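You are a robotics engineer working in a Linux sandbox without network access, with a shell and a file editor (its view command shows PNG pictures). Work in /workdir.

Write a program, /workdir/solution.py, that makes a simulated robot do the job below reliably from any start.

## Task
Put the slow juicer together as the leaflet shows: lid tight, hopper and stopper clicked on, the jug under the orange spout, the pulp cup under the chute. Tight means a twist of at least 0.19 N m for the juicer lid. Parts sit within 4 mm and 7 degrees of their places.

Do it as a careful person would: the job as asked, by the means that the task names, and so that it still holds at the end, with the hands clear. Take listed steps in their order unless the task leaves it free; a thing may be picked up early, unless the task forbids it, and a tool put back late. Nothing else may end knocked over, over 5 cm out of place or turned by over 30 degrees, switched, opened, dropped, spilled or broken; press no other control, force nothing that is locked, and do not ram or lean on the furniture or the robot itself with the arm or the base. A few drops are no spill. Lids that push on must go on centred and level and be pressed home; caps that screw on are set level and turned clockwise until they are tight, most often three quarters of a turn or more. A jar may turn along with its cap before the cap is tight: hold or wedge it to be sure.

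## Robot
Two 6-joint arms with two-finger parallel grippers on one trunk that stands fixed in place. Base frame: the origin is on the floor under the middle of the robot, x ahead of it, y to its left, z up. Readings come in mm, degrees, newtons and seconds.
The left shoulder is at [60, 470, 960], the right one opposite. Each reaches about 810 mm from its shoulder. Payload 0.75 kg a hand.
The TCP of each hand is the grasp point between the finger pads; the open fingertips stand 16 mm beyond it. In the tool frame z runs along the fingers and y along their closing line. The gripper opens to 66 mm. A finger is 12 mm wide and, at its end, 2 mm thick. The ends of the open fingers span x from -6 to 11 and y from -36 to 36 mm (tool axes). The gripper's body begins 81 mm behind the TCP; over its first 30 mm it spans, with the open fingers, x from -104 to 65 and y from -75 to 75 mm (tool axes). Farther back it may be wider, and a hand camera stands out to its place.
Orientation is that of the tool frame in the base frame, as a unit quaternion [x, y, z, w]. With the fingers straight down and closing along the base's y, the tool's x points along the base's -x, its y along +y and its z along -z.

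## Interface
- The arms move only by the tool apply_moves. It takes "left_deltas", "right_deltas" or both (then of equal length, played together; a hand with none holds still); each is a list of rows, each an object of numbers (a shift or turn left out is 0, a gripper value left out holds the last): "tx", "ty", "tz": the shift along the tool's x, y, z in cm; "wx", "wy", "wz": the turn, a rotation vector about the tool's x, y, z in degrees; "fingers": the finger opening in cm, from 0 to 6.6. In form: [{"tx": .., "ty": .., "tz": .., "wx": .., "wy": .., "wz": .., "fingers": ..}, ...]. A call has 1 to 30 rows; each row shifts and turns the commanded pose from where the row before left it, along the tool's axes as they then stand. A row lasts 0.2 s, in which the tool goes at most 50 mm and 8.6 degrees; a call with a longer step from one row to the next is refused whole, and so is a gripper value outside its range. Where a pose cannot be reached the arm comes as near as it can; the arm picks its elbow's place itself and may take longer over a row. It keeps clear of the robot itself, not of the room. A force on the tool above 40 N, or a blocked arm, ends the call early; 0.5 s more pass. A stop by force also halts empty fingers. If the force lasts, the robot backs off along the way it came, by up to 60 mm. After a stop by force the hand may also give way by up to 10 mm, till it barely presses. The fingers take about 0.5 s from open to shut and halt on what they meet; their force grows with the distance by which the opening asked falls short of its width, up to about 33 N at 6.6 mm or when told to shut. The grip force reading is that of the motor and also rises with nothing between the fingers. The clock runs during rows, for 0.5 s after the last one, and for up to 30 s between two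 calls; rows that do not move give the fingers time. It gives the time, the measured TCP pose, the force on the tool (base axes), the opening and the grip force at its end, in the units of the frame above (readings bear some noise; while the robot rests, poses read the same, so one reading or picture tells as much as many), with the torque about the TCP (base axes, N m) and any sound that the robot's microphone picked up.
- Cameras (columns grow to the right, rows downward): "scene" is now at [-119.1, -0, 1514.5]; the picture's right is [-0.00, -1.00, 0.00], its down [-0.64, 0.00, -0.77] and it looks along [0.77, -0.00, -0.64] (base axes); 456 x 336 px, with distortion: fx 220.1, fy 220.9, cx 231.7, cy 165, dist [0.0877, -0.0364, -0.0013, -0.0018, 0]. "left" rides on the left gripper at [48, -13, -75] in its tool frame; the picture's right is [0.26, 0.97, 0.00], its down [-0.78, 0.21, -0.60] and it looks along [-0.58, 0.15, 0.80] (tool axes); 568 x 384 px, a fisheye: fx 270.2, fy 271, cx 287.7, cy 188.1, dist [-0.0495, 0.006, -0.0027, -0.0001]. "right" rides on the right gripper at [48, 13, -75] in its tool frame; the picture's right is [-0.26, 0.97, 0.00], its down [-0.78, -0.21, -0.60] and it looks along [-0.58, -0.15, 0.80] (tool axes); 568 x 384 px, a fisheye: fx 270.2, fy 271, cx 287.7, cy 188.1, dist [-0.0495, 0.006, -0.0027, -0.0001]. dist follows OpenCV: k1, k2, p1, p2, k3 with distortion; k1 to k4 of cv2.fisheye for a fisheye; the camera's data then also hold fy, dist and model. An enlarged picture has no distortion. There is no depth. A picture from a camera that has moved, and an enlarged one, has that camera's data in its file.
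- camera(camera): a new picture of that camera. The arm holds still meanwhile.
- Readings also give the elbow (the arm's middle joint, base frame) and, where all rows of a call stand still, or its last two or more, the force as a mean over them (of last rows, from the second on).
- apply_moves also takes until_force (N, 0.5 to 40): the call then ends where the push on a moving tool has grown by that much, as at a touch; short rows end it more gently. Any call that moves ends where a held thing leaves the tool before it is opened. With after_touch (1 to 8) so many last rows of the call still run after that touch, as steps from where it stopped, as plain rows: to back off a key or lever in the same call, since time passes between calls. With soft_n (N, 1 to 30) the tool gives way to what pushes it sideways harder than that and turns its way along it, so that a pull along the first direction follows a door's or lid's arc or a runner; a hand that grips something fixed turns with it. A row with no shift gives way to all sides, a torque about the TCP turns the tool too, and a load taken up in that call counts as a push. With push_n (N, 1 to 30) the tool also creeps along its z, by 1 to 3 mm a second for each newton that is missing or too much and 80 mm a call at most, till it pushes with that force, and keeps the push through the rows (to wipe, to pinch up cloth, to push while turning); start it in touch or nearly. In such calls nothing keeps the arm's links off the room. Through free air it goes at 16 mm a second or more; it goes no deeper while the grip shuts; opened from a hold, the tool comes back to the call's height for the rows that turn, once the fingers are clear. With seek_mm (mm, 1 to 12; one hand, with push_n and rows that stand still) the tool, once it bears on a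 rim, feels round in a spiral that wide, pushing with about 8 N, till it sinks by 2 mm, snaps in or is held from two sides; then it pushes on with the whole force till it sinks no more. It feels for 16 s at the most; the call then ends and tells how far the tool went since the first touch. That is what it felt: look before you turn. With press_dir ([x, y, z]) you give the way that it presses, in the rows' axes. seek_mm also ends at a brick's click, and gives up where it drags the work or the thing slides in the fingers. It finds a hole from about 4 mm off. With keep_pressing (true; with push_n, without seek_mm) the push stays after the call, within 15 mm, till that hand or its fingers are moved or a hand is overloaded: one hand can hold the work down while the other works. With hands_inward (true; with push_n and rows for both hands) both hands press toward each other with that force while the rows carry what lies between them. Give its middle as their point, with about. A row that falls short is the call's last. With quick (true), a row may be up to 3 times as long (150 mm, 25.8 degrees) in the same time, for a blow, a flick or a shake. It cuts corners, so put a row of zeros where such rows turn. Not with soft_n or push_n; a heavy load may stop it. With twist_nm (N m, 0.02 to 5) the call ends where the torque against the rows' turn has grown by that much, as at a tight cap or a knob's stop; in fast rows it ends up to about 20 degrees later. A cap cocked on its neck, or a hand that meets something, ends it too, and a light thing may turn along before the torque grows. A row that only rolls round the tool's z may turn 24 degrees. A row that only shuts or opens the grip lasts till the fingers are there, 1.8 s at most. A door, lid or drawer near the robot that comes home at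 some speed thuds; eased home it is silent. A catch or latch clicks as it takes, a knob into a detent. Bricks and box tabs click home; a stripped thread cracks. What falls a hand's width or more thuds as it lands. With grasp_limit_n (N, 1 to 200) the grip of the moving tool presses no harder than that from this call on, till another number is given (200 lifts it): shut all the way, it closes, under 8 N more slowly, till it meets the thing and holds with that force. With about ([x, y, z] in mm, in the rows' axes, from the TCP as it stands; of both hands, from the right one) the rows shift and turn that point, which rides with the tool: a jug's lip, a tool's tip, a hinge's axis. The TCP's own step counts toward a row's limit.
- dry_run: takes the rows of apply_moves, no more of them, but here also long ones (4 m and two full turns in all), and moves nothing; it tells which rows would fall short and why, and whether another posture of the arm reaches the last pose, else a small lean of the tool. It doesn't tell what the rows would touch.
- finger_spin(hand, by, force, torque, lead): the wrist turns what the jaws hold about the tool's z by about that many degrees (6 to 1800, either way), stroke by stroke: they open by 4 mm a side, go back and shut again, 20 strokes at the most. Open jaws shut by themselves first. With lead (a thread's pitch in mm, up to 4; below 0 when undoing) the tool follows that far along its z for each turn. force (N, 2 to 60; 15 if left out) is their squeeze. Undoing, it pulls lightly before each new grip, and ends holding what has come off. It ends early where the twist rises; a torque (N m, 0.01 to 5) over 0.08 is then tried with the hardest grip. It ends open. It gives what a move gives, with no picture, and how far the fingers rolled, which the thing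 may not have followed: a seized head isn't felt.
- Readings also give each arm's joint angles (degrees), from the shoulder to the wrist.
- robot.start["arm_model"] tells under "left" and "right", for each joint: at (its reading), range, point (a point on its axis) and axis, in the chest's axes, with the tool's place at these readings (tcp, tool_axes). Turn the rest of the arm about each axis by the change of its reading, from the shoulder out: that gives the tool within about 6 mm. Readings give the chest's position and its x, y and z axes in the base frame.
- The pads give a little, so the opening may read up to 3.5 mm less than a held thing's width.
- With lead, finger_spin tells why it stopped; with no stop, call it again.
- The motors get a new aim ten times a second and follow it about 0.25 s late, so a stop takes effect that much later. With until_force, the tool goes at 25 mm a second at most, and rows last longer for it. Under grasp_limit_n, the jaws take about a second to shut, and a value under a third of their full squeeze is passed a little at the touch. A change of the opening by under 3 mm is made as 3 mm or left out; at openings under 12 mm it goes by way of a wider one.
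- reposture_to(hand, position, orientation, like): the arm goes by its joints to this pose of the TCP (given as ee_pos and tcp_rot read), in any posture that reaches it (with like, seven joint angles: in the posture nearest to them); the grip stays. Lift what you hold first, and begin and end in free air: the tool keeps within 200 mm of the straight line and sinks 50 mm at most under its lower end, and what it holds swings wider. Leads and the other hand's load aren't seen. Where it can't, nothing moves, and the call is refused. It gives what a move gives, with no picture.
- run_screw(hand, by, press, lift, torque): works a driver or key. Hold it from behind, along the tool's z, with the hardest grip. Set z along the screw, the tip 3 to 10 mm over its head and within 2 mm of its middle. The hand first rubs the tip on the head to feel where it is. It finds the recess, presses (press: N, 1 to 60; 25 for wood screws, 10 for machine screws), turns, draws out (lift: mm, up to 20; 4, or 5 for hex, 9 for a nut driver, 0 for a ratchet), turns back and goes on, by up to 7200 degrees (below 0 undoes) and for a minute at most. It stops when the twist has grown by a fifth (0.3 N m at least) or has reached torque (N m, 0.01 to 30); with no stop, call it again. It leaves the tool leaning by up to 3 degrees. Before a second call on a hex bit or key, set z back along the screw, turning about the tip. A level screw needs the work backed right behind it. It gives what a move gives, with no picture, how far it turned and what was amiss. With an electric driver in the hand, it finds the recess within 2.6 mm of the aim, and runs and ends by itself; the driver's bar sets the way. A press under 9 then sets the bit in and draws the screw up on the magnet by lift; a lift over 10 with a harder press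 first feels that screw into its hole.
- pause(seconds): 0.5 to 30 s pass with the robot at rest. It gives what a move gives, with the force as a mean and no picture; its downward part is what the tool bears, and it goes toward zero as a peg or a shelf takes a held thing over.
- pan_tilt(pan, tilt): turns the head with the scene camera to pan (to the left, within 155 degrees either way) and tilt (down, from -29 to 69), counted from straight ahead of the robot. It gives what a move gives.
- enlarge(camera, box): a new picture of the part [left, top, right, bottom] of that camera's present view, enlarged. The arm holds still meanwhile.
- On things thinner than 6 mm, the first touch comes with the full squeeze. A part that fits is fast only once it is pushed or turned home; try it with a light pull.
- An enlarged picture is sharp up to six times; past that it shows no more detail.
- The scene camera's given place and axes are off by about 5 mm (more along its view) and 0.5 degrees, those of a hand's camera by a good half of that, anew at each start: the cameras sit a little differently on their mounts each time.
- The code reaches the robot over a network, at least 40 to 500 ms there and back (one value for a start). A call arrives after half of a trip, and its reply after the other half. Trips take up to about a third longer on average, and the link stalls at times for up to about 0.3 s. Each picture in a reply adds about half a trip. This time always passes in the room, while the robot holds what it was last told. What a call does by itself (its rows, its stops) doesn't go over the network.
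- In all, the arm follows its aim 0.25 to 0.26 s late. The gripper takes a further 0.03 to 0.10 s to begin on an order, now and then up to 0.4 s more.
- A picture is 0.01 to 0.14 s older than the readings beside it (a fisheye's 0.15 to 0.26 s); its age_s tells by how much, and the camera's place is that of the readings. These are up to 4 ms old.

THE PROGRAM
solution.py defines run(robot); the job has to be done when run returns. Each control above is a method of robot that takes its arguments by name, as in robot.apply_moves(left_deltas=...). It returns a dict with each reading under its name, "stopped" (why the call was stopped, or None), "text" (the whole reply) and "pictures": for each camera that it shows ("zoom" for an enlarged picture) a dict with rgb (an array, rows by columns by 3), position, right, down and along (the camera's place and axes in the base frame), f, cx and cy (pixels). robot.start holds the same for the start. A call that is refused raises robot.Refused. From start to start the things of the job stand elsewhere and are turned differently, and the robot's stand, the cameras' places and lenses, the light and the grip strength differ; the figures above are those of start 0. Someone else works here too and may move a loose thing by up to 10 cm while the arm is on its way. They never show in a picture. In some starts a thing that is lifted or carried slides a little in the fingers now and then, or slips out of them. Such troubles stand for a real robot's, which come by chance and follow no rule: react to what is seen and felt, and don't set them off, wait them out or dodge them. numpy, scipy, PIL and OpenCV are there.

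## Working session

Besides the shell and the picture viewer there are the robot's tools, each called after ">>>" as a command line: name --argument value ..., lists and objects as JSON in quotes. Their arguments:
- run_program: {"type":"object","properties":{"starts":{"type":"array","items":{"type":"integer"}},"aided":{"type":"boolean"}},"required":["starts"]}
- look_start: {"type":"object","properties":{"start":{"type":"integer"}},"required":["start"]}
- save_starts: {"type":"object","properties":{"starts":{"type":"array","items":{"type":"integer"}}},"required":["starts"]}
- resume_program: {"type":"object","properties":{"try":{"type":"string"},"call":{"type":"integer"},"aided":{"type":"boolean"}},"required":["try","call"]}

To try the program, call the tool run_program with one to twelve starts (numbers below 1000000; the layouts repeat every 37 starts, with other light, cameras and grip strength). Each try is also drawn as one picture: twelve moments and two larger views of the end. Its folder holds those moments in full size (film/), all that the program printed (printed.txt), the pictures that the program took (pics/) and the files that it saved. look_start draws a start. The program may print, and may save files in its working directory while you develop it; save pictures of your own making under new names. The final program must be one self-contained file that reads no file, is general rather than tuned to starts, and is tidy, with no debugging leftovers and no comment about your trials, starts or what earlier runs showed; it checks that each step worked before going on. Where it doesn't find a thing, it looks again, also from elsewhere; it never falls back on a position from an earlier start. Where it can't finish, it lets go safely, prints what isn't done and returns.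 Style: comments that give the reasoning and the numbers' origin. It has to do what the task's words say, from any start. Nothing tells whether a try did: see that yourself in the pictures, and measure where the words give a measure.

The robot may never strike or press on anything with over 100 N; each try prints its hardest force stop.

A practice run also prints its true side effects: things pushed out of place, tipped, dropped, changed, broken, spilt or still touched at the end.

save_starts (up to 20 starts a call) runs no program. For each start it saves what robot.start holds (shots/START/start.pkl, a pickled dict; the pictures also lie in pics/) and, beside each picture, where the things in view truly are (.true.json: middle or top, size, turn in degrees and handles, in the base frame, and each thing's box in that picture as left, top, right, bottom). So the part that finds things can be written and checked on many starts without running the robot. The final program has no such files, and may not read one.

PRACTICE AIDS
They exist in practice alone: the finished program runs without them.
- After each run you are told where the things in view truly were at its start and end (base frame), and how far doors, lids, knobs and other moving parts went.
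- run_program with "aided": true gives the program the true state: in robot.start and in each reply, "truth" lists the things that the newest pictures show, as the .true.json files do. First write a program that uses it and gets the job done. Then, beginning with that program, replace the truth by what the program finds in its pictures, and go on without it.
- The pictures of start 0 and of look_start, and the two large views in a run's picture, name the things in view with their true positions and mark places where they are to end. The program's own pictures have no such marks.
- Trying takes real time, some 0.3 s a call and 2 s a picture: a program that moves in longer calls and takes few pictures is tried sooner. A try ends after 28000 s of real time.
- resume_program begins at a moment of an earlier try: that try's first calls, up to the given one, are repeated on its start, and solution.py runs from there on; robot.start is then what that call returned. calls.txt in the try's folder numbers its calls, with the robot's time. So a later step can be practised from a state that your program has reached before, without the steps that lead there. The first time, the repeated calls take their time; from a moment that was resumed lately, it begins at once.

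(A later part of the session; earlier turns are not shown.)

```bash
cd /workdir && cat runs/018_start1/printed.txt | sed 's/\.0,/,/g; s/\.0\]/]/g' | cut -c1-290 
```

```text
3.1826189327425576 150 [[-0.66 -0.71  0.24 -1.09]
 [-0.66  0.71  0.24 -1.09]
 [-0.34  0.   -0.94 60.08]
 [ 0.    0.    0.    1.  ]]
lid: est-true [-0.9 -1.   1.1] lean 0.1/0 yaw -15.8/-15 foot 954.1/953.0 sup 0.78
lid: est-true [-0.8 -0.9  1. ] lean 0.0/0 yaw -15.8/-15 foot 954.0/953.0 sup 0.76
[ 0.17 -0.68  1.74 -0.99  0.96 -0.27]
== checkpoint around at call 374 t=531.2
shut gap 49.8 grip 9.7 F [-3.4  3.5 -1. ] q [-52.2  41.1  47.6  24.   92.8 -78.9]
   377 30 [ 1.22 -0.97  2.04 -0.28 -0.09 -0.23] [ 12.4 -14.7   1.9] [0.21 0.05 0.17] Tz 0.20 lid [420, 121, 990] tilt 0 yaw -45 z [953, 1027] | bowl [420, 114, 921] tilt 0 yaw -1 z [882, 960] | motor [421, 120, 838] tilt 0 yaw 0 z [757, 919]
   379 60 [ 1.33 -1.41  2.78 -0.31 -0.08 -0.15] [ 10.5 -12.2   1.2] [0.3  0.11 0.08] Tz 0.09 lid [420, 121, 989] tilt 0 yaw -75 z [952, 1027] | bowl [420, 115, 921] tilt 0 yaw -1 z [882, 961] | motor [421, 120, 838] tilt 0 yaw 0 z [757, 919]
   381 90 [ 1.25 -3.11  1.99 -0.61 -0.58 -0.21] [-8.7  7.5 -1.2] [-0.09 -0.38  0.07] Tz 0.09 lid [420, 122, 989] tilt 1 yaw -105 z [950, 1028] | bowl [421, 115, 922] tilt 1 yaw -3 z [881, 964] | motor [421, 120, 838] tilt 0 yaw 0 z [757, 919]
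   383 120 [ 0.78 -3.42  2.64 -0.57 -0.27 -0.34] [-10.8   8.7  -2.6] [-0.06 -0.35  0.13] Tz 0.18 lid [421, 122, 988] tilt 1 yaw -135 z [949, 1027] | bowl [421, 115, 922] tilt 1 yaw -3 z [881, 964] | motor [421, 120, 838] tilt 0 yaw 0 z [757, 919]
   385 150 [ 0.59 -2.28  3.73 -0.65 -0.32 -0.51] [-12.9   8.7  -2.8] [-0.06 -0.38  0.15] Tz 0.20 lid [420, 121, 987] tilt 1 yaw -164 z [949, 1025] | bowl [421, 114, 922] tilt 1 yaw -3 z [881, 963] | motor [421, 120, 838] tilt 0 yaw 0 z [757, 919]
lid: est-true [ 0.2 -1.   5. ] lean 0.0/0 yaw -15.8/-164 foot 954.0/949.0 sup 0.43
== checkpoint s0 at call 396 t=582.0
shut gap 49.0 grip 10.0 F [ 2.2 -2.   7.1] q [-51.3  41.1  46.9  21.6  92.7 -77.2]
   399 30 [ 0.29 -0.29 -0.54  0.45  0.1  -0.42] [  9.9 -12.3   3.8] [0.19 0.1  0.27] Tz 0.29 lid [421, 120, 986] tilt 0 yaw 168 z [949, 1023] | bowl [421, 114, 921] tilt 0 yaw -3 z [882, 960] | motor [421, 120, 838] tilt 0 yaw 0 z [757, 919]
   401 60 [ 0.63 -0.29  0.89  0.28  0.15 -0.18] [ 11.4 -11.7   1.5] [0.27 0.05 0.15] Tz 0.16 lid [421, 120, 985] tilt 0 yaw 138 z [948, 1022] | bowl [421, 114, 921] tilt 0 yaw -3 z [882, 960] | motor [421, 120, 838] tilt 0 yaw 0 z [757, 919]
   403 90 [ 0.64 -1.01  1.25 -0.14 -0.23 -0.64] [-8.2  6.8  0.6] [-0.11 -0.29  0.09] Tz 0.10 lid [421, 121, 984] tilt 0 yaw 109 z [947, 1022] | bowl [421, 114, 921] tilt 0 yaw -3 z [882, 961] | motor [421, 120, 838] tilt 0 yaw 0 z [757, 919]
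   405 120 [ 0.29 -1.63  2.1  -0.14 -0.08 -0.57] [-8.   5.6 -0.7] [-0.04 -0.33  0.12] Tz 0.14 lid [421, 121, 984] tilt 1 yaw 79 z [946, 1021] | bowl [421, 114, 922] tilt 1 yaw -3 z [881, 962] | motor [421, 120, 838] tilt 0 yaw 0 z [757, 919]
   407 150 [-1.04 -2.18  1.3  -0.59 -0.15 -1.22] [-12.8   9.1  -1.2] [-0.16 -0.23  0.25] Tz 0.31 lid [421, 120, 983] tilt 0 yaw 68 z [946, 1020] | bowl [421, 114, 921] tilt 0 yaw -3 z [882, 960] | motor [421, 120, 838] tilt 0 yaw 0 z [757, 919]
lid: est-true [ 0.2 -1.   8. ] lean 0.0/0 yaw -15.8/68 foot 954.0/946.0 sup 0.35
== checkpoint s1 at call 416 t=630.6
shut gap 49.6 grip 9.7 F [ 2.5 -5.9  3.6] q [-51.1  41.2  47.   20.9  92.8 -76.5]
   419 30 [ 0.27 -0.34  0.73  0.45 -0.08 -0.94] [  8.5 -10.6   2.7] [0.27 0.12 0.39] Tz 0.41 lid [421, 120, 983] tilt 0 yaw 68 z [946, 1020] | bowl [421, 114, 921] tilt 0 yaw -3 z [882, 960] | motor [421, 120, 838] tilt 0 yaw 0 z [757, 919]
   421 60 [ 1.   -0.61  1.49  0.11 -0.14 -0.62] [ 4.  -6.1  0.6] [-0.06 -0.19  0.16] Tz 0.17 lid [421, 120, 983] tilt 0 yaw 68 z [946, 1020] | bowl [421, 114, 921] tilt 0 yaw -3 z [882, 960] | motor [421, 120, 838] tilt 0 yaw 0 z [757, 919]
   423 90 [ 1.05 -2.22  0.64 -0.15 -0.45 -1.63] [-11.9  10.    0.4] [-0.13 -0.27  0.32] Tz 0.34 lid [421, 120, 983] tilt 0 yaw 68 z [946, 1020] | bowl [421, 114, 921] tilt 0 yaw -3 z [882, 960] | motor [421, 120, 838] tilt 0 yaw 0 z [757, 919]
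   425 120 [-0.3  -5.55  0.67 -0.6  -0.83 -1.91] [-6.7  6.3  0.6] [ 0.13 -0.02  0.49] Tz 0.54 lid [421, 120, 983] tilt 0 yaw 67 z [946, 1020] | bowl [421, 114, 921] tilt 0 yaw -3 z [882, 960] | motor [421, 120, 838] tilt 0 yaw 0 z [757, 919]
   427 150 [-5.08 -8.73  0.65 -0.89 -0.12 -2.25] [-3.8  7.7  0.7] [ 0.09 -0.01  0.29] Tz 0.37 lid [421, 119, 983] tilt 1 yaw 67 z [946, 1021] | bowl [421, 113, 922] tilt 1 yaw -3 z [881, 962] | motor [421, 120, 838] tilt 0 yaw 0 z [757, 919]
lid: est-true [ 0.2 -1.   8. ] lean 0.0/0 yaw -15.8/68 foot 954.0/946.0 sup 0.35
== checkpoint s2 at call 436 t=679.6
shut gap 49.6 grip 9.5 F [-9.9 10.5  0.2] q [-51.2  41.5  46.6  21.   93.1 -76.5]
   439 30 [ 0.31 -0.35  0.65  0.42  0.02 -1.08] [ 10.4 -13.6   3.6] [0.31 0.11 0.38] Tz 0.40 lid [421, 120, 983] tilt 0 yaw 67 z [946, 1020] | bowl [421, 114, 921] tilt 0 yaw -3 z [882, 960] | motor [421, 120, 838] tilt 0 yaw 0 z [757, 919]
   441 60 [ 1.75 -1.22  1.72 -0.08 -0.08 -0.57] [ 8.8 -9.8  3.4] [0.23 0.18 0.22] Tz 0.23 lid [421, 120, 983] tilt 0 yaw 67 z [946, 1020] | bowl [421, 114, 921] tilt 0 yaw -3 z [882, 960] | motor [421, 120, 838] tilt 0 yaw 0 z [757, 919]
   443 90 [ 1.01 -2.65  1.06  0.02 -0.36 -1.52] [-8.3  6.1 -0.7] [-0.04 -0.33  0.43] Tz 0.45 lid [421, 120, 983] tilt 0 yaw 67 z [946, 1020] | bowl [421, 114, 921] tilt 0 yaw -3 z [882, 960] | motor [421, 120, 838] tilt 0 yaw 0 z [757, 919]
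   445 120 [-1.73 -4.82  0.11 -0.64 -0.21 -1.71] [-10.8   9.3  -0.2] [-0.02 -0.33  0.41] Tz 0.49 lid [423, 119, 984] tilt 1 yaw 66 z [945, 1022] | bowl [422, 114, 922] tilt 1 yaw -5 z [881, 963] | motor [422, 121, 838] tilt 0 yaw -2 z [757, 919]
   447 150 [ -9.11 -12.95  -0.16  -1.12   0.59  -2.29] [-9.7 15.9 -0.6] [-0.16 -0.25  0.23] Tz 0.52 lid [422, 118, 984] tilt 1 yaw 66 z [945, 1023] | bowl [422, 113, 922] tilt 1 yaw -4 z [880, 964] | motor [422, 121, 838] tilt 0 yaw -2 z [757, 919]
lid: est-true [-0.8 -2.   7.9] lean 0.0/0 yaw -15.8/66 foot 953.9/946.0 sup 0.36
== checkpoint s3 at call 454 t=722.6
shut gap 49.2 grip 9.9 F [-4.1  5.2 -0.5] q [-52.1  41.4  47.2  23.1  92.8 -78.3]
   457 30 [ 5.56 -0.11 -3.56  0.66 -0.15 -0.33] [ 1.1 -6.1  7.8] [0.39 0.33 0.36] Tz 0.40 lid [430, 120, 984] tilt 2 yaw 65 z [944, 1024] | bowl [427, 114, 923] tilt 2 yaw -5 z [881, 964] | motor [425, 121, 839] tilt 2 yaw -2 z [756, 922]
   459 60 [ 2.63 -4.55 -8.59  0.32  0.56 -0.34] [-3.1  1.6  6.2] [ 0.13 -0.09  0.07] Tz 0.08 lid [438, 112, 989] tilt 7 yaw 65 z [943, 1034] | bowl [432, 110, 927] tilt 7 yaw -5 z [876, 978] | motor [426, 120, 840] tilt 3 yaw -2 z [756, 925]
   [460] apply_moves stopped in row 6 (left hand): the held thing left the tool; the commanded pose is now the measured one ['stopped in row 6 (left hand): the held thing left the tool; the commanded pose is now the measured one']
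Traceback (most recent call last):
  File "solution.py", line 18, in run
    J.move(L,L.line(at(th-15),at(th)),20,touching=True)
    ~~~~~~^^^^^^^^^^^^^^^^^^^^^^^^^^^^^^^^^^^^^^^^^^^^^
  File "/workdir/src/f_moves.py", line 22, in move
    raise Trouble(f"the {arm.side} arm was stopped: {cut}")
src.c_arm.Trouble: the left arm was stopped: stopped in row 6 (left hand): the held thing left the tool; the commanded pose is now the measured one
```

```bash
cd /workdir; ls; ls src; wc -l src/*.py *.py
```

```text
__pycache__
ba.py
ba2.py
dbg.py
dev.py
exp.py
fitarm.py
fitfinger.py
harness.py
lst.py
models0.py
mont.py
override.py
ovl.py
pics
runs
shots
show.py
solution.py
src
start0
tmp
__pycache__
a_geo.py
b_parts.py
c_arm.py
d_eyes.py
e_plan.py
f_moves.py
  414 src/a_geo.py
   95 src/b_parts.py
  269 src/c_arm.py
  166 src/d_eyes.py
  159 src/e_plan.py
   47 src/f_moves.py
   73 ba.py
   84 ba2.py
   18 dbg.py
  108 dev.py
   58 exp.py
   41 fitarm.py
   74 fitfinger.py
   98 harness.py
   11 lst.py
   40 models0.py
   15 mont.py
    6 override.py
   34 ovl.py
    7 show.py
   24 solution.py
 1841 total
```

```bash
cd /workdir; cat src/a_geo.py src/b_parts.py
```

```text
import functools
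import itertools
from dataclasses import dataclass

import cv2
import numpy as np
from scipy.spatial import ConvexHull
from scipy.spatial.transform import Rotation

# ----------------------------------------------------------------------------
# Poses: 4 x 4 matrices, mm and degrees
# ----------------------------------------------------------------------------

UP = np.array([0.0, 0.0, 1.0])


def pose(R=np.eye(3), p=(0, 0, 0)):
    M = np.eye(4)
    M[:3, :3], M[:3, 3] = R, p
    return M


def inv(M):
    return pose(M[:3, :3].T, -M[:3, :3].T @ M[:3, 3])


def hinge(axis, angle):
    """Turns about x, y or z (0, 1, 2), for one angle or an array of them."""
    a = np.radians(angle)
    M = np.zeros(np.shape(a) + (4, 4)) + np.eye(4)
    i, j = (axis + 1) % 3, (axis + 2) % 3
    M[..., i, i], M[..., i, j], M[..., j, i], M[..., j, j] = np.cos(a), -np.sin(a), np.sin(a), np.cos(a)
    return M


def rot(v):
    """Rotation matrix of a rotation vector."""
    return cv2.Rodrigues(np.radians(v))[0]


def rotvec(R):
    return Rotation.from_matrix(R).as_rotvec(degrees=True)


def spin(angle):
    return hinge(2, angle)


def apply(M, P):
    """Points P carried by the pose M; a stack of poses gives a stack of point sets."""
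    shift = M[:3, 3] if M.ndim == 2 else M[..., None, :3, 3]
    return np.asarray(P, float) @ np.swapaxes(M[..., :3, :3], -1, -2) + shift


def shifted(M, d):
    return pose(p=d) @ M


def nudged(M, twist):
    """M shifted by twist[:3] and turned about its own origin by twist[3:] (base axes)."""
    return pose(rot(twist[3:]) @ M[:3, :3], M[:3, 3] + twist[:3])


def carry(p):
    """Turns a twist about the point p into the same motion as a twist about the origin."""
    return np.block([[np.eye(3), np.radians(np.cross(np.eye(3), p))], [np.zeros((3, 3)), np.eye(3)]])


def gap(A, B):
    """The twist that takes A to B."""
    return np.r_[B[:3, 3] - A[:3, 3], rotvec(B[:3, :3] @ A[:3, :3].T)]


def norm(v):
    return np.sqrt(np.sum(np.square(v), axis=-1))


def unit(v):
    return v / np.maximum(norm(v), 1e-9)[..., None]


def lean(M):
    """Angle between a part's axis and the vertical."""
    return np.degrees(np.arccos(np.clip(M[2, 2], -1, 1)))


def yaw(M):
    return np.degrees(np.arctan2(M[1, 0] - M[0, 1], M[0, 0] + M[1, 1]))


def wrap(angle, period=360):
    return (angle + period / 2) % period - period / 2


# ----------------------------------------------------------------------------
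# Solids. Each tells the distance of points from it (for clearance and for what
# hides what) and the edges that an eye sees of it: points, the direction
# across the edge, and whether the edge is an outline or a crease.
# ----------------------------------------------------------------------------

def spaced(a, b, step):
    n = max(1, int(round(np.linalg.norm(b - a) / step)))
    return a + (b - a) * ((np.arange(n) + 0.5) / n)[:, None]


class Lathe:
    """A turned solid. The (r, z) profile runs counter-clockwise; a third value marks a crease that shows."""

    CELL, PAD = 0.5, 12

    def __init__(self, profile, at=(0, 0, 0), clear=False):
        self.rz = np.array([p[:2] for p in profile], float)
        self.creased = np.array([len(p) > 2 for p in profile])
        self.at, self.clear = np.array(at, float), clear
        d = np.roll(self.rz, -1, 0) - self.rz
        self.normal = unit(d[:, ::-1] * [1, -1])
        before = np.roll(d, 1, 0)
        self.convex = before[:, 0] * d[:, 1] - before[:, 1] * d[:, 0] > 0
        self.low, self.high = np.array([0, self.rz[:, 1].min() - self.PAD]), self.rz.max(0) + self.PAD
        grid = np.stack(np.meshgrid(*[np.arange(a, b + 1, self.CELL) for a, b in zip(self.low, self.high)],
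                                    indexing="ij"), -1)
        far, inside = np.full(grid.shape[:2], 1e9), np.zeros(grid.shape[:2], bool)
        for a, e in zip(self.rz, d):
            q = grid - a
            if a[0] > 0 or e[0] != 0:
                far = np.minimum(far, norm(q - np.clip(q @ e / (e @ e), 0, 1)[..., None] * e))
            if e[1] != 0:
                t = (q[..., 1] + 1e-6) / e[1]
                inside ^= (t >= 0) & (t < 1) & (q[..., 0] < t * e[0])
        self.table = np.where(inside, -far, far)
        r = self.rz[:, 0].max()
        self.box = self.at + np.array([[-r, -r, self.rz[:, 1].min()], [r, r, self.rz[:, 1].max()]])

    def dist(self, P):
        P = P - self.at
        r, z = np.hypot(P[..., 0], P[..., 1]), P[..., 2]
        rc, zc = np.minimum(r, self.high[0]), np.clip(z, self.low[1], self.high[1])
        i, j = (rc / self.CELL + 0.5).astype(int), ((zc - self.low[1]) / self.CELL + 0.5).astype(int)
        return self.table[i, j] + np.hypot(r - rc, z - zc)

    def skin(self, step):
        rings = [ring(r, z, step)[0] for a, b in zip(self.rz, np.roll(self.rz, -1, 0))
                 for r, z in np.vstack([a, spaced(a, b, step)[1:]]) if r > 0]
        return np.vstack(rings) + self.at

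    def edges(self, eye, step):
        eye, out = eye - self.at, []
        for i, (r, z) in enumerate(self.rz):
            na, nb = self.normal[i - 1], self.normal[i]
            if r > 0 and (self.convex[i] or self.creased[i]):
                X, radial = ring(r, z, step)
                view = eye - X
                flat = np.sum(view * radial, 1)
                fa, fb = na[0] * flat + na[1] * view[:, 2] > 0, nb[0] * flat + nb[1] * view[:, 2] > 0
                outline = (fa != fb) & self.convex[i]
                keep = outline | (self.creased[i] & (fa & fb | self.clear))
                N = unit(np.cross(np.cross(UP, radial), view))
                N *= np.sign(np.sum(N * ((na + nb)[0] * radial + (na + nb)[1] * UP), 1))[:, None]
                out.append((X[keep], N[keep], outline[keep]))
            if nb[0] > 0.05:
                cos = (nb[0] * r - nb[1] * (eye[2] - z)) / (nb[0] * np.hypot(*eye[:2]) + 1e-9)
                if abs(cos) < 1:
                    rz = spaced(self.rz[i], self.rz[(i + 1) % len(self.rz)], step)
                    for a in np.arctan2(eye[1], eye[0]) + np.arccos(cos) * np.array([-1, 1]):
                        axes = np.array([[np.cos(a), np.sin(a), 0], UP])
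                        out.append((rz @ axes, np.tile(nb @ axes, (len(rz), 1)), np.ones(len(rz), bool)))
        X, N, outline = map(np.concatenate, zip(*out))
        return X + self.at, N, outline


def ring(r, z, step):
    a = np.linspace(0, 2 * np.pi, max(8, int(2 * np.pi * r / step)), endpoint=False)
    radial = np.c_[np.cos(a), np.sin(a), 0 * a]
    return radial * r + z * UP, radial


class Hull:
    """A convex solid round some corners, grown by a rounding radius."""

    clear = False

    def __init__(self, corners, radius=0.0, creases=False):
        self.corners, self.radius, self.creases = np.array(corners, float), radius, creases
        hull = ConvexHull(self.corners)
        self.planes = np.unique(hull.equations.round(6), axis=0)
        self.lines = [(self.corners[np.intersect1d(hull.simplices[f], hull.simplices[g])],
                       hull.equations[f, :3], hull.equations[g, :3])
                      for f in range(len(hull.simplices)) for g in hull.neighbors[f]
                      if f < g and hull.equations[f, :3] @ hull.equations[g, :3] < 0.9999]
        self.box = np.array([self.corners.min(0) - radius, self.corners.max(0) + radius])

    def dist(self, P):
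        return (P @ self.planes[:, :3].T + self.planes[:, 3]).max(-1) - self.radius

    def skin(self, step):
        points = [np.vstack([ends, spaced(*ends, step)]) + self.radius * unit(na + nb) for ends, na, nb in self.lines]
        grid = np.array(list(itertools.product(*[spaced(a[None], b[None], step)[:, 0] for a, b in self.box.T])))
        depth = grid @ self.planes[:, :3].T + self.planes[:, 3] - self.radius
        onto_faces = grid - depth.max(1)[:, None] * self.planes[depth.argmax(1), :3]
        return np.vstack(points + [onto_faces[(np.abs(depth.max(1)) < step * 0.6) & (self.dist(onto_faces) < 0.1)]])

    def edges(self, eye, step):
        out = []
        for (a, b), na, nb in self.lines:
            facing = int(na @ (eye - a) > 0) + int(nb @ (eye - a) > 0)
            if facing == 1 or (facing == 2 and self.creases):
                X = spaced(a, b, step)
                N = unit(np.cross(b - a, eye - a))
                N = N * np.sign(N @ (na + nb))
                out.append((X + self.radius * (N if facing == 1 else unit(na + nb)), np.tile(N, (len(X), 1)),
                            np.full(len(X), facing == 1)))
        return tuple(map(np.concatenate, zip(*out))) if out else (np.zeros((0, 3)), np.zeros((0, 3)), np.zeros(0, bool))


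def block(xs, ys, zs, radius=0.0, creases=False):
    return Hull(list(itertools.product(*[(a + radius, b - radius) for a, b in (xs, ys, zs)])), radius, creases)


class Wire:
    """A round rod along a path."""

    clear = False

    def __init__(self, path, radius):
        self.path, self.radius = np.array(path, float), radius
        self.box = np.array([self.path.min(0) - radius, self.path.max(0) + radius])

    def dist(self, P):
        d = 1e9
        for a, b in zip(self.path, self.path[1:]):
            q, e = P - a, b - a
            d = np.minimum(d, norm(q - np.clip(q @ e / (e @ e), 0, 1)[..., None] * e))
        return d - self.radius

    def skin(self, step):
        middle = np.vstack([spaced(a, b, step) for a, b in zip(self.path, self.path[1:])])
        return np.vstack([middle + self.radius * d for d in np.vstack([np.eye(3), -np.eye(3)])])

    def edges(self, eye, step):
        out = []
        for a, b in zip(self.path, self.path[1:]):
            X = spaced(a, b, step)
            N = np.tile(unit(np.cross(b - a, eye - a)), (len(X), 1))
            out += [(X + s * self.radius * N, s * N, np.ones(len(X), bool)) for s in (-1, 1)]
        return tuple(map(np.concatenate, zip(*out)))


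class Shape:
    """A rigid thing made of solids."""

    def __init__(self, *solids):
        self.solids, self.skins = solids, {}
        boxes = np.vstack([s.box for s in solids])
        self.box = np.array([boxes.min(0), boxes.max(0)])
        self.middle, self.reach = self.box.mean(0), norm(self.box[1] - self.box[0]) / 2

    def dist(self, P):
        return np.min([s.dist(P) for s in self.solids], 0)

    def skin(self, step):
        """Points on the surface, about one to each cube of this size."""
        if step not in self.skins:
            P = np.vstack([s.skin(step) for s in self.solids])
            P = P[np.argsort(-norm(P - self.middle))]
            self.skins[step] = P[np.unique(np.round(P / step), axis=0, return_index=True)[1]]
        return self.skins[step]

    def edges(self, eye, step):
        found = [s.edges(eye, step) for s in self.solids]
        which = np.concatenate([np.full(len(f[0]), k) for k, f in enumerate(found)])
        return (*map(np.concatenate, zip(*found)), which)

    def hides(self, P, eye, grow=-0.4, which=None):
        """Which points lie behind this shape (grown by so many mm), seen from the eye.

        For the shape's own edges, `which` names the solid of each: a convex one cannot hide its own.
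        """
        hidden = np.zeros(len(P), bool)
        ray = eye - P
        length = norm(ray)
        ray = ray / length[:, None] + 1e-12
        for index, solid in enumerate(self.solids):
            if solid.clear:
                continue
            t = (solid.box[:, None] + max(grow, 0) * np.array([-1, 1])[:, None, None] - P) / ray
            t0, t1 = np.maximum(t.min(0).max(1), 0), np.minimum(t.max(0).min(1), length)
            k = np.nonzero((t0 < t1) & ~hidden & ((which != index) | isinstance(solid, Lathe)))[0]
            if len(k) == 0:
                continue
            if isinstance(solid, Hull):
                rate = ray[k] @ solid.planes[:, :3].T
                cut = (solid.radius + grow - solid.planes[:, 3] - P[k] @ solid.planes[:, :3].T) / rate
                hidden[k] = (np.maximum(np.where(rate < 0, cut, 0).max(1), t0[k])
                             < np.minimum(np.where(rate > 0, cut, 1e9).min(1), t1[k]))
                continue
            t = t0[k]
            while len(k):  # step along the rays by the free distance, 1.5 mm at least
                d = solid.dist(P[k] + t[:, None] * ray[k]) - grow
                hidden[k[d < 0]] = True
                t = t + np.maximum(d, 1.5)
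                go_on = (d >= 0) & (t < t1[k])
                k, t = k[go_on], t[go_on]
        return hidden


# ----------------------------------------------------------------------------
# Pictures
# ----------------------------------------------------------------------------

class View:
    """A picture with its lens and its camera's pose."""

    def __init__(self, picture):
        self.lens = picture
        axes = np.array([picture["right"], picture["down"], picture["along"]]).T
        self.pose = pose(Rotation.from_matrix(axes).as_matrix(), picture["position"])
        rgb = cv2.GaussianBlur(np.asarray(picture["rgb"], np.float32), (0, 0), 0.8)
        self.size = np.array(rgb.shape[1::-1])
        # Logarithms make an edge equally strong in any light; the offset keeps the grain of dark pixels small.
        r, g, b = np.log(rgb + 25).transpose(2, 0, 1)
        self.tones = np.dstack([(r + g + b) / 3, 1.5 * (b - r), 2.5 * (g - (r + b) / 2)])
        corner = norm(np.maximum([picture["cx"], picture["cy"]], self.size - [picture["cx"], picture["cy"]]))
        self.half_angle = 1.15 if picture.get("model") == "fisheye" else np.arctan(corner / picture["f"])
        self.camera, self.on_camera, self.maps = None, None, {}

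    def mount(self, camera, given):
        """Ties the view to a camera's body; `given` is where the robot reckoned that camera to be."""
        self.camera, self.on_camera = camera, inv(given) @ self.pose
        return self

    def follow(self):
        """Takes the pose that is now believed of the camera."""
        self.pose = self.camera.pose @ self.on_camera

    def project(self, P):
        x, y, z = np.moveaxis(apply(inv(self.pose), P), -1, 0)
        lens = self.lens
        if lens.get("model") == "fisheye":
            r = np.hypot(x, y)
            angle = np.arctan2(r, z)
            scale = angle * np.polyval([*lens["dist"][::-1], 1], angle ** 2) / np.maximum(r, 1e-9)
            x, y = x * scale, y * scale
        else:
            z = np.maximum(z, 1e-3)
            x, y = x / z, y / z
            if "dist" in lens:
                k1, k2, p1, p2, k3 = lens["dist"]
                r2 = np.minimum(x * x + y * y, 2.5)
                scale = np.polyval([k3, k2, k1, 1], r2)
                x, y = (x * scale + 2 * p1 * x * y + p2 * (r2 + 2 * x * x),
                        y * scale + 2 * p2 * x * y + p1 * (r2 + 2 * y * y))
        return np.stack([lens["f"] * x + lens["cx"], lens.get("fy", lens["f"]) * y + lens["cy"]], -1)

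    def shows(self, uv, margin=3):
        inside = np.all((uv > margin) & (uv < self.size - 1 - margin), -1)
        if self.lens.get("model") == "fisheye":  # the lens's round image ends about 280 px from its middle
            inside &= norm(uv - [self.lens["cx"], self.lens["cy"]]) < 272 - margin
        return inside

    def sample(self, uv, image=None):
        flat = uv.reshape(-1, uv.shape[-2], 2).astype(np.float32)
        out = cv2.remap(self.tones if image is None else image, flat, None, cv2.INTER_LINEAR,
                        borderMode=cv2.BORDER_REPLICATE)
        return out.reshape(*uv.shape[:-1], -1)

    def across(self, X, N):
        """Pixels of edge points, the unit direction across the edge, and pixels per mm along it."""
        uv = self.project(X)
        g = (self.project(X + 0.2 * N) - uv) / 0.2
        return uv, unit(g), norm(g)

    def strength(self, uv, d, reach):
        """How strong an edge lies at each half pixel within reach across the given ones."""
        s = np.arange(-reach - 1, reach + 1.25, 0.5)
        line = uv[:, None] + s[:, None] * d[:, None]
        side = 1.5 * (d[:, ::-1] * [1, -1])[:, None]
        a, b, c = self.sample(line - side), self.sample(line), self.sample(line + side)
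        mean = (a + b + c) / 3
        slope = (mean[:, 2:] - mean[:, :-2])
        # What changes along the edge is texture or an edge that crosses this one.
        return s[1:-1], np.maximum(norm(slope) - 0.6 * norm(c - a)[:, 1:-1] / 3, 0), slope

    def match(self, X, N, reach):
        """For each edge point of a model: how many mm along N the picture has that edge, and how surely."""
        uv, d, scale = self.across(X, N)
        s, power, _ = self.strength(uv, d, reach)
        peak = (power[:, 1:-1] >= power[:, :-2]) & (power[:, 1:-1] > power[:, 2:])
        merit = np.where(peak, power[:, 1:-1] / (power[:, 1:-1] + 0.08), 0) * np.exp(-(s[1:-1] / reach) ** 2)
        row, k = np.arange(len(X)), merit.argmax(1) + 1
        a, b, c = power[row, k - 1], power[row, k], power[row, k + 1]
        px = s[k] + 0.25 * (a - c) / np.minimum(a - 2 * b + c, -1e-6)
        sure = np.where(merit.max(1) > 0, b ** 2 / (b ** 2 + 0.035 ** 2), 0)
        return np.clip(px, -reach, reach) / scale, scale, sure

    def edge_maps(self, slack):
        """Per direction (8 over half a turn): how near each pixel is to an edge, less the clutter around it."""
        gx, gy = (cv2.Sobel(self.tones, cv2.CV_32F, *o, scale=1 / 8) for o in ((1, 0), (0, 1)))
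        xx, xy, yy = (gx * gx).sum(2), (gx * gy).sum(2), (gy * gy).sum(2)
        maps = []
        for a in np.arange(8) * np.pi / 8:
            c, s = np.float32(np.cos(a)), np.float32(np.sin(a))
            on = np.maximum(c * c * xx + 2 * c * s * xy + s * s * yy, 0)
            power = np.maximum(np.sqrt(on) - 2 * np.sqrt(np.maximum(xx + yy - on, 0)), 0) ** 2
            power = cv2.dilate(power / (power + 0.04 ** 2), np.ones((2 * (slack // 2) + 1,) * 2))
            maps.append(cv2.GaussianBlur(power, (0, 0), 0.6 * slack) - 0.7 * cv2.blur(power, (8 * slack + 9,) * 2))
        return np.array(maps)

    def agreement(self, uv, d, slack):
        """Mean of the edge maps at pixels uv (..., n, 2), whose edges face the directions d (n, 2)."""
        if slack not in self.maps:
            self.maps[slack] = self.edge_maps(slack)
        bins = np.round(np.arctan2(d[..., 1], d[..., 0]) * 8 / np.pi).astype(int) % 8
        u, v = (np.clip(uv[..., k] + 0.5, 0, self.size[k] - 1).astype(int) for k in (0, 1))
        return self.maps[slack][bins, v, u].mean(-1)
from src.a_geo import *
# ----------------------------------------------------------------------------
# The things. Each has its origin under the middle of its foot, z up its axis and
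# x, y as the robot's when it is turned as the leaflet shows. The sizes were
# measured by fitting these outlines to close-up pictures (good to about 0.3 mm).
# ----------------------------------------------------------------------------

C = "crease"


def post(azimuth, half_width):
    return Hull(apply(spin(azimuth), block((51.2, 54.2), (-half_width, half_width), (7.5, 50)).corners))


SHAPES = {
    "board": Shape(block((-170, 170), (-400, 400), (0, 12), 1.5, creases=True)),
    "motor": Shape(Lathe([(0, 0), (64, 0), (67.8, 4), (68.1, 14, C), (62, 117, C), (61.8, 123), (61, 124.2), (0, 124.2)]),
                   block((-14.7, 14.7), (-14.7, 14.7), (122, 134.4), 2.5),
                   Lathe([(0, 130), (6, 130), (6, 157.3), (2.8, 162, C), (0, 162)])),
    "cup": Shape(Lathe([(0, 0), (31, 0), (32.9, 1.3), (35.9, 100, C), (33.9, 100, C), (30.8, 3), (0, 3)])),
    "jug": Shape(Lathe([(0, 0), (36.7, 0, C), (40.1, 92, C), (37.9, 92, C), (34.5, 3), (0, 3)], clear=True),
                 Wire([(-41, 0, 76.4), (-57.3, 0, 76), (-62, 0, 73.5), (-65.3, 0, 67.2), (-64.7, 0, 34.3),
                       (-62.2, 0, 27.2), (-56.7, 0, 22.8), (-39, 0, 21)], 5)),
    "sieve": Shape(Lathe([(0, 0), (15, 0), (26.5, 8.8), (34, 20.5), (42.3, 20.5), (42.3, 29.7, C), (32.4, 29.9, C),
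                          (32.4, 20.5, C), (25.5, 9.5), (14.5, 1.5), (0, 1.5)])),
    "bowl": Shape(Lathe([(16, 0), (59.6, 0, C), (60.1, 78, C), (56.4, 78, C), (56.6, 6), (16, 6)], clear=True),
                  Lathe([(59.8, 60), (61.1, 60), (61.1, 63.2), (59.8, 63.2)]),
                  block((-15.4, 15.4), (59.6, 103.5), (0.4, 23.2), 2.5),
                  block((-7.7, 7.7), (-95.8, -59.5), (0.2, 15.4), 2),
                  Lathe([(6.8, 0), (11.1, 0), (11.2, 21.5, C), (6.8, 21.8, C)], at=(0, -105, 0))),
    "stopper": Shape(Lathe([(0, 0), (4.5, 0), (6.3, 2), (6.3, 11.5), (12, 11.5), (12, 25.8), (10.6, 28, C), (0, 28)])),
    "cage": Shape(Lathe([(50.4, 50), (54.8, 50.3), (54.8, 61.8, C), (50.3, 62, C)]),
                  Lathe([(50.4, 0), (54.5, 0), (54.6, 7.5, C), (50.3, 7.9, C)]),
                  post(-45, 4), post(135, 4), post(45, 3.5), post(-135, 3.5)),
    "strainer": Shape(Lathe([(33.1, 0), (35.8, 0), (36.7, 7.3), (47, 57), (48, 63.3), (54.5, 63.3), (54.5, 68),
                             (45.8, 68, C), (44.4, 55.5), (34.5, 7.3)])),
    "auger": Shape(Lathe([(0, 0), (29.5, 0), (31.4, 20), (26.3, 39.7), (19.3, 51.2), (8.3, 60), (8.4, 72.6),
                          (7, 75, C), (0, 75)])),
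    "lid": Shape(Lathe([(61.5, 0), (64.1, 0), (64.3, 14.4), (62.5, 16.6, C), (27.5, 16.6), (24.3, 18.5, C), (24.2, 74, C),
                        (20.5, 74, C), (20.5, 13), (61.5, 13)])),
    "hopper": Shape(Lathe([(25, 0), (29.2, 0), (29.3, 13.1), (33.2, 15), (47.1, 37.8), (47.2, 50, C), (43.9, 50, C),
                           (44, 39), (30.5, 16.9, C), (21.3, 16.9, C), (21.3, 14), (25, 14)])),
    "pusher": Shape(Lathe([(0, 0), (17.5, 0), (19.6, 2), (19.4, 52), (26.7, 52), (26.9, 56.3, C), (12.6, 59.8, C),
                           (12, 92), (14.9, 94.8), (12.9, 101, C), (0, 101)])),
}


def finger_shape(side):
    """One finger in the tool frame, with y counted from the middle of its tip's inner face."""
    def slices(*rows):
        return Hull([(x, side * y, z) for z, xs, ys in rows for x in xs for y in ys])

    return Shape(slices((16, (-1.2, 8.4), (0.1, 1.6)), (-38, (-20, 19.2), (5.1, 25.2))),
                 slices((-34, (-19, 19), (4.7, 24)), (-47, (-24, 27), (5, 27)), (-58, (-24, 27), (5, 27)),
                        (-60, (-17, 18), (3, 27)), (-82, (-17, 18), (3, 27))))


FINGERS = {side: finger_shape(side) for side in (1, -1)}
# The rail, the wrist, the housing on the tool's -x side and the hand camera on its +x side.
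HAND = Shape(block((-26, 26), (-76, 76), (-113, -81)), block((-32, 32), (-32, 32), (-225, -100)),
             block((-104, -26), (-26, 26), (-142, -81)), block((26, 66), (-28, 28), (-102, -72)))

# The leaflet stands behind the board; this is the room kept free for it, in the board's frame.
LEAFLET = Shape(block((250, 420), (-260, 300), (0, 290)))


@dataclass
class Part:
    """How a part is held and where it belongs."""

    base: str        # the thing that it goes onto or beside
    seat: tuple      # where its foot belongs, in the frame of that thing
    lead: float      # how far it goes down from the first rim that it must pass
    radius: float    # it is pinched by its wall at this radius (0: it is taken round its middle) ...
    height: float    # ... and height,
    width: float     # where it is this thick
    taper: float = 0.0   # and leans outward by so many degrees
    period: float = 0.0  # after how many degrees it looks the same again (0: it is round)
    drop: float = 0.0    # how far it is let fall where the fingers cannot follow it


# In the leaflet's order. The places of the cup and the jug are scaled from its view from above.
PARTS = {
    "cup": Part("motor", (0, 110, 0), 10, 34.6, 88, 2, taper=1.8),
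    "jug": Part("motor", (0, -114, 0), 10, 38.7, 80, 2.2, taper=2.1, period=360),
    "sieve": Part("jug", (0, 0, 71.5), 21, 37.4, 26, 10),
    "bowl": Part("motor", (0, 0, 125), 38, 58.3, 69, 3.7, period=360),
    "stopper": Part("bowl", (0, -105, 10.3), 12, 0, 21, 24),
    "cage": Part("bowl", (0, 0, 8), 70, 52.6, 58, 4.5, period=180, drop=21),
    "strainer": Part("bowl", (0, 0, 8), 70, 50.2, 66, 8.7, drop=12),
    "auger": Part("bowl", (0, 0, 10.2), 68, 0, 68, 16.7),
    "lid": Part("bowl", (0, 0, 65), 22, 0, 50, 48.5),
    "hopper": Part("lid", (0, 0, 60), 14, 45.6, 44, 3.3),
    "pusher": Part("hopper", (0, 0, -35), 85, 0, 92, 29.8),
}
```

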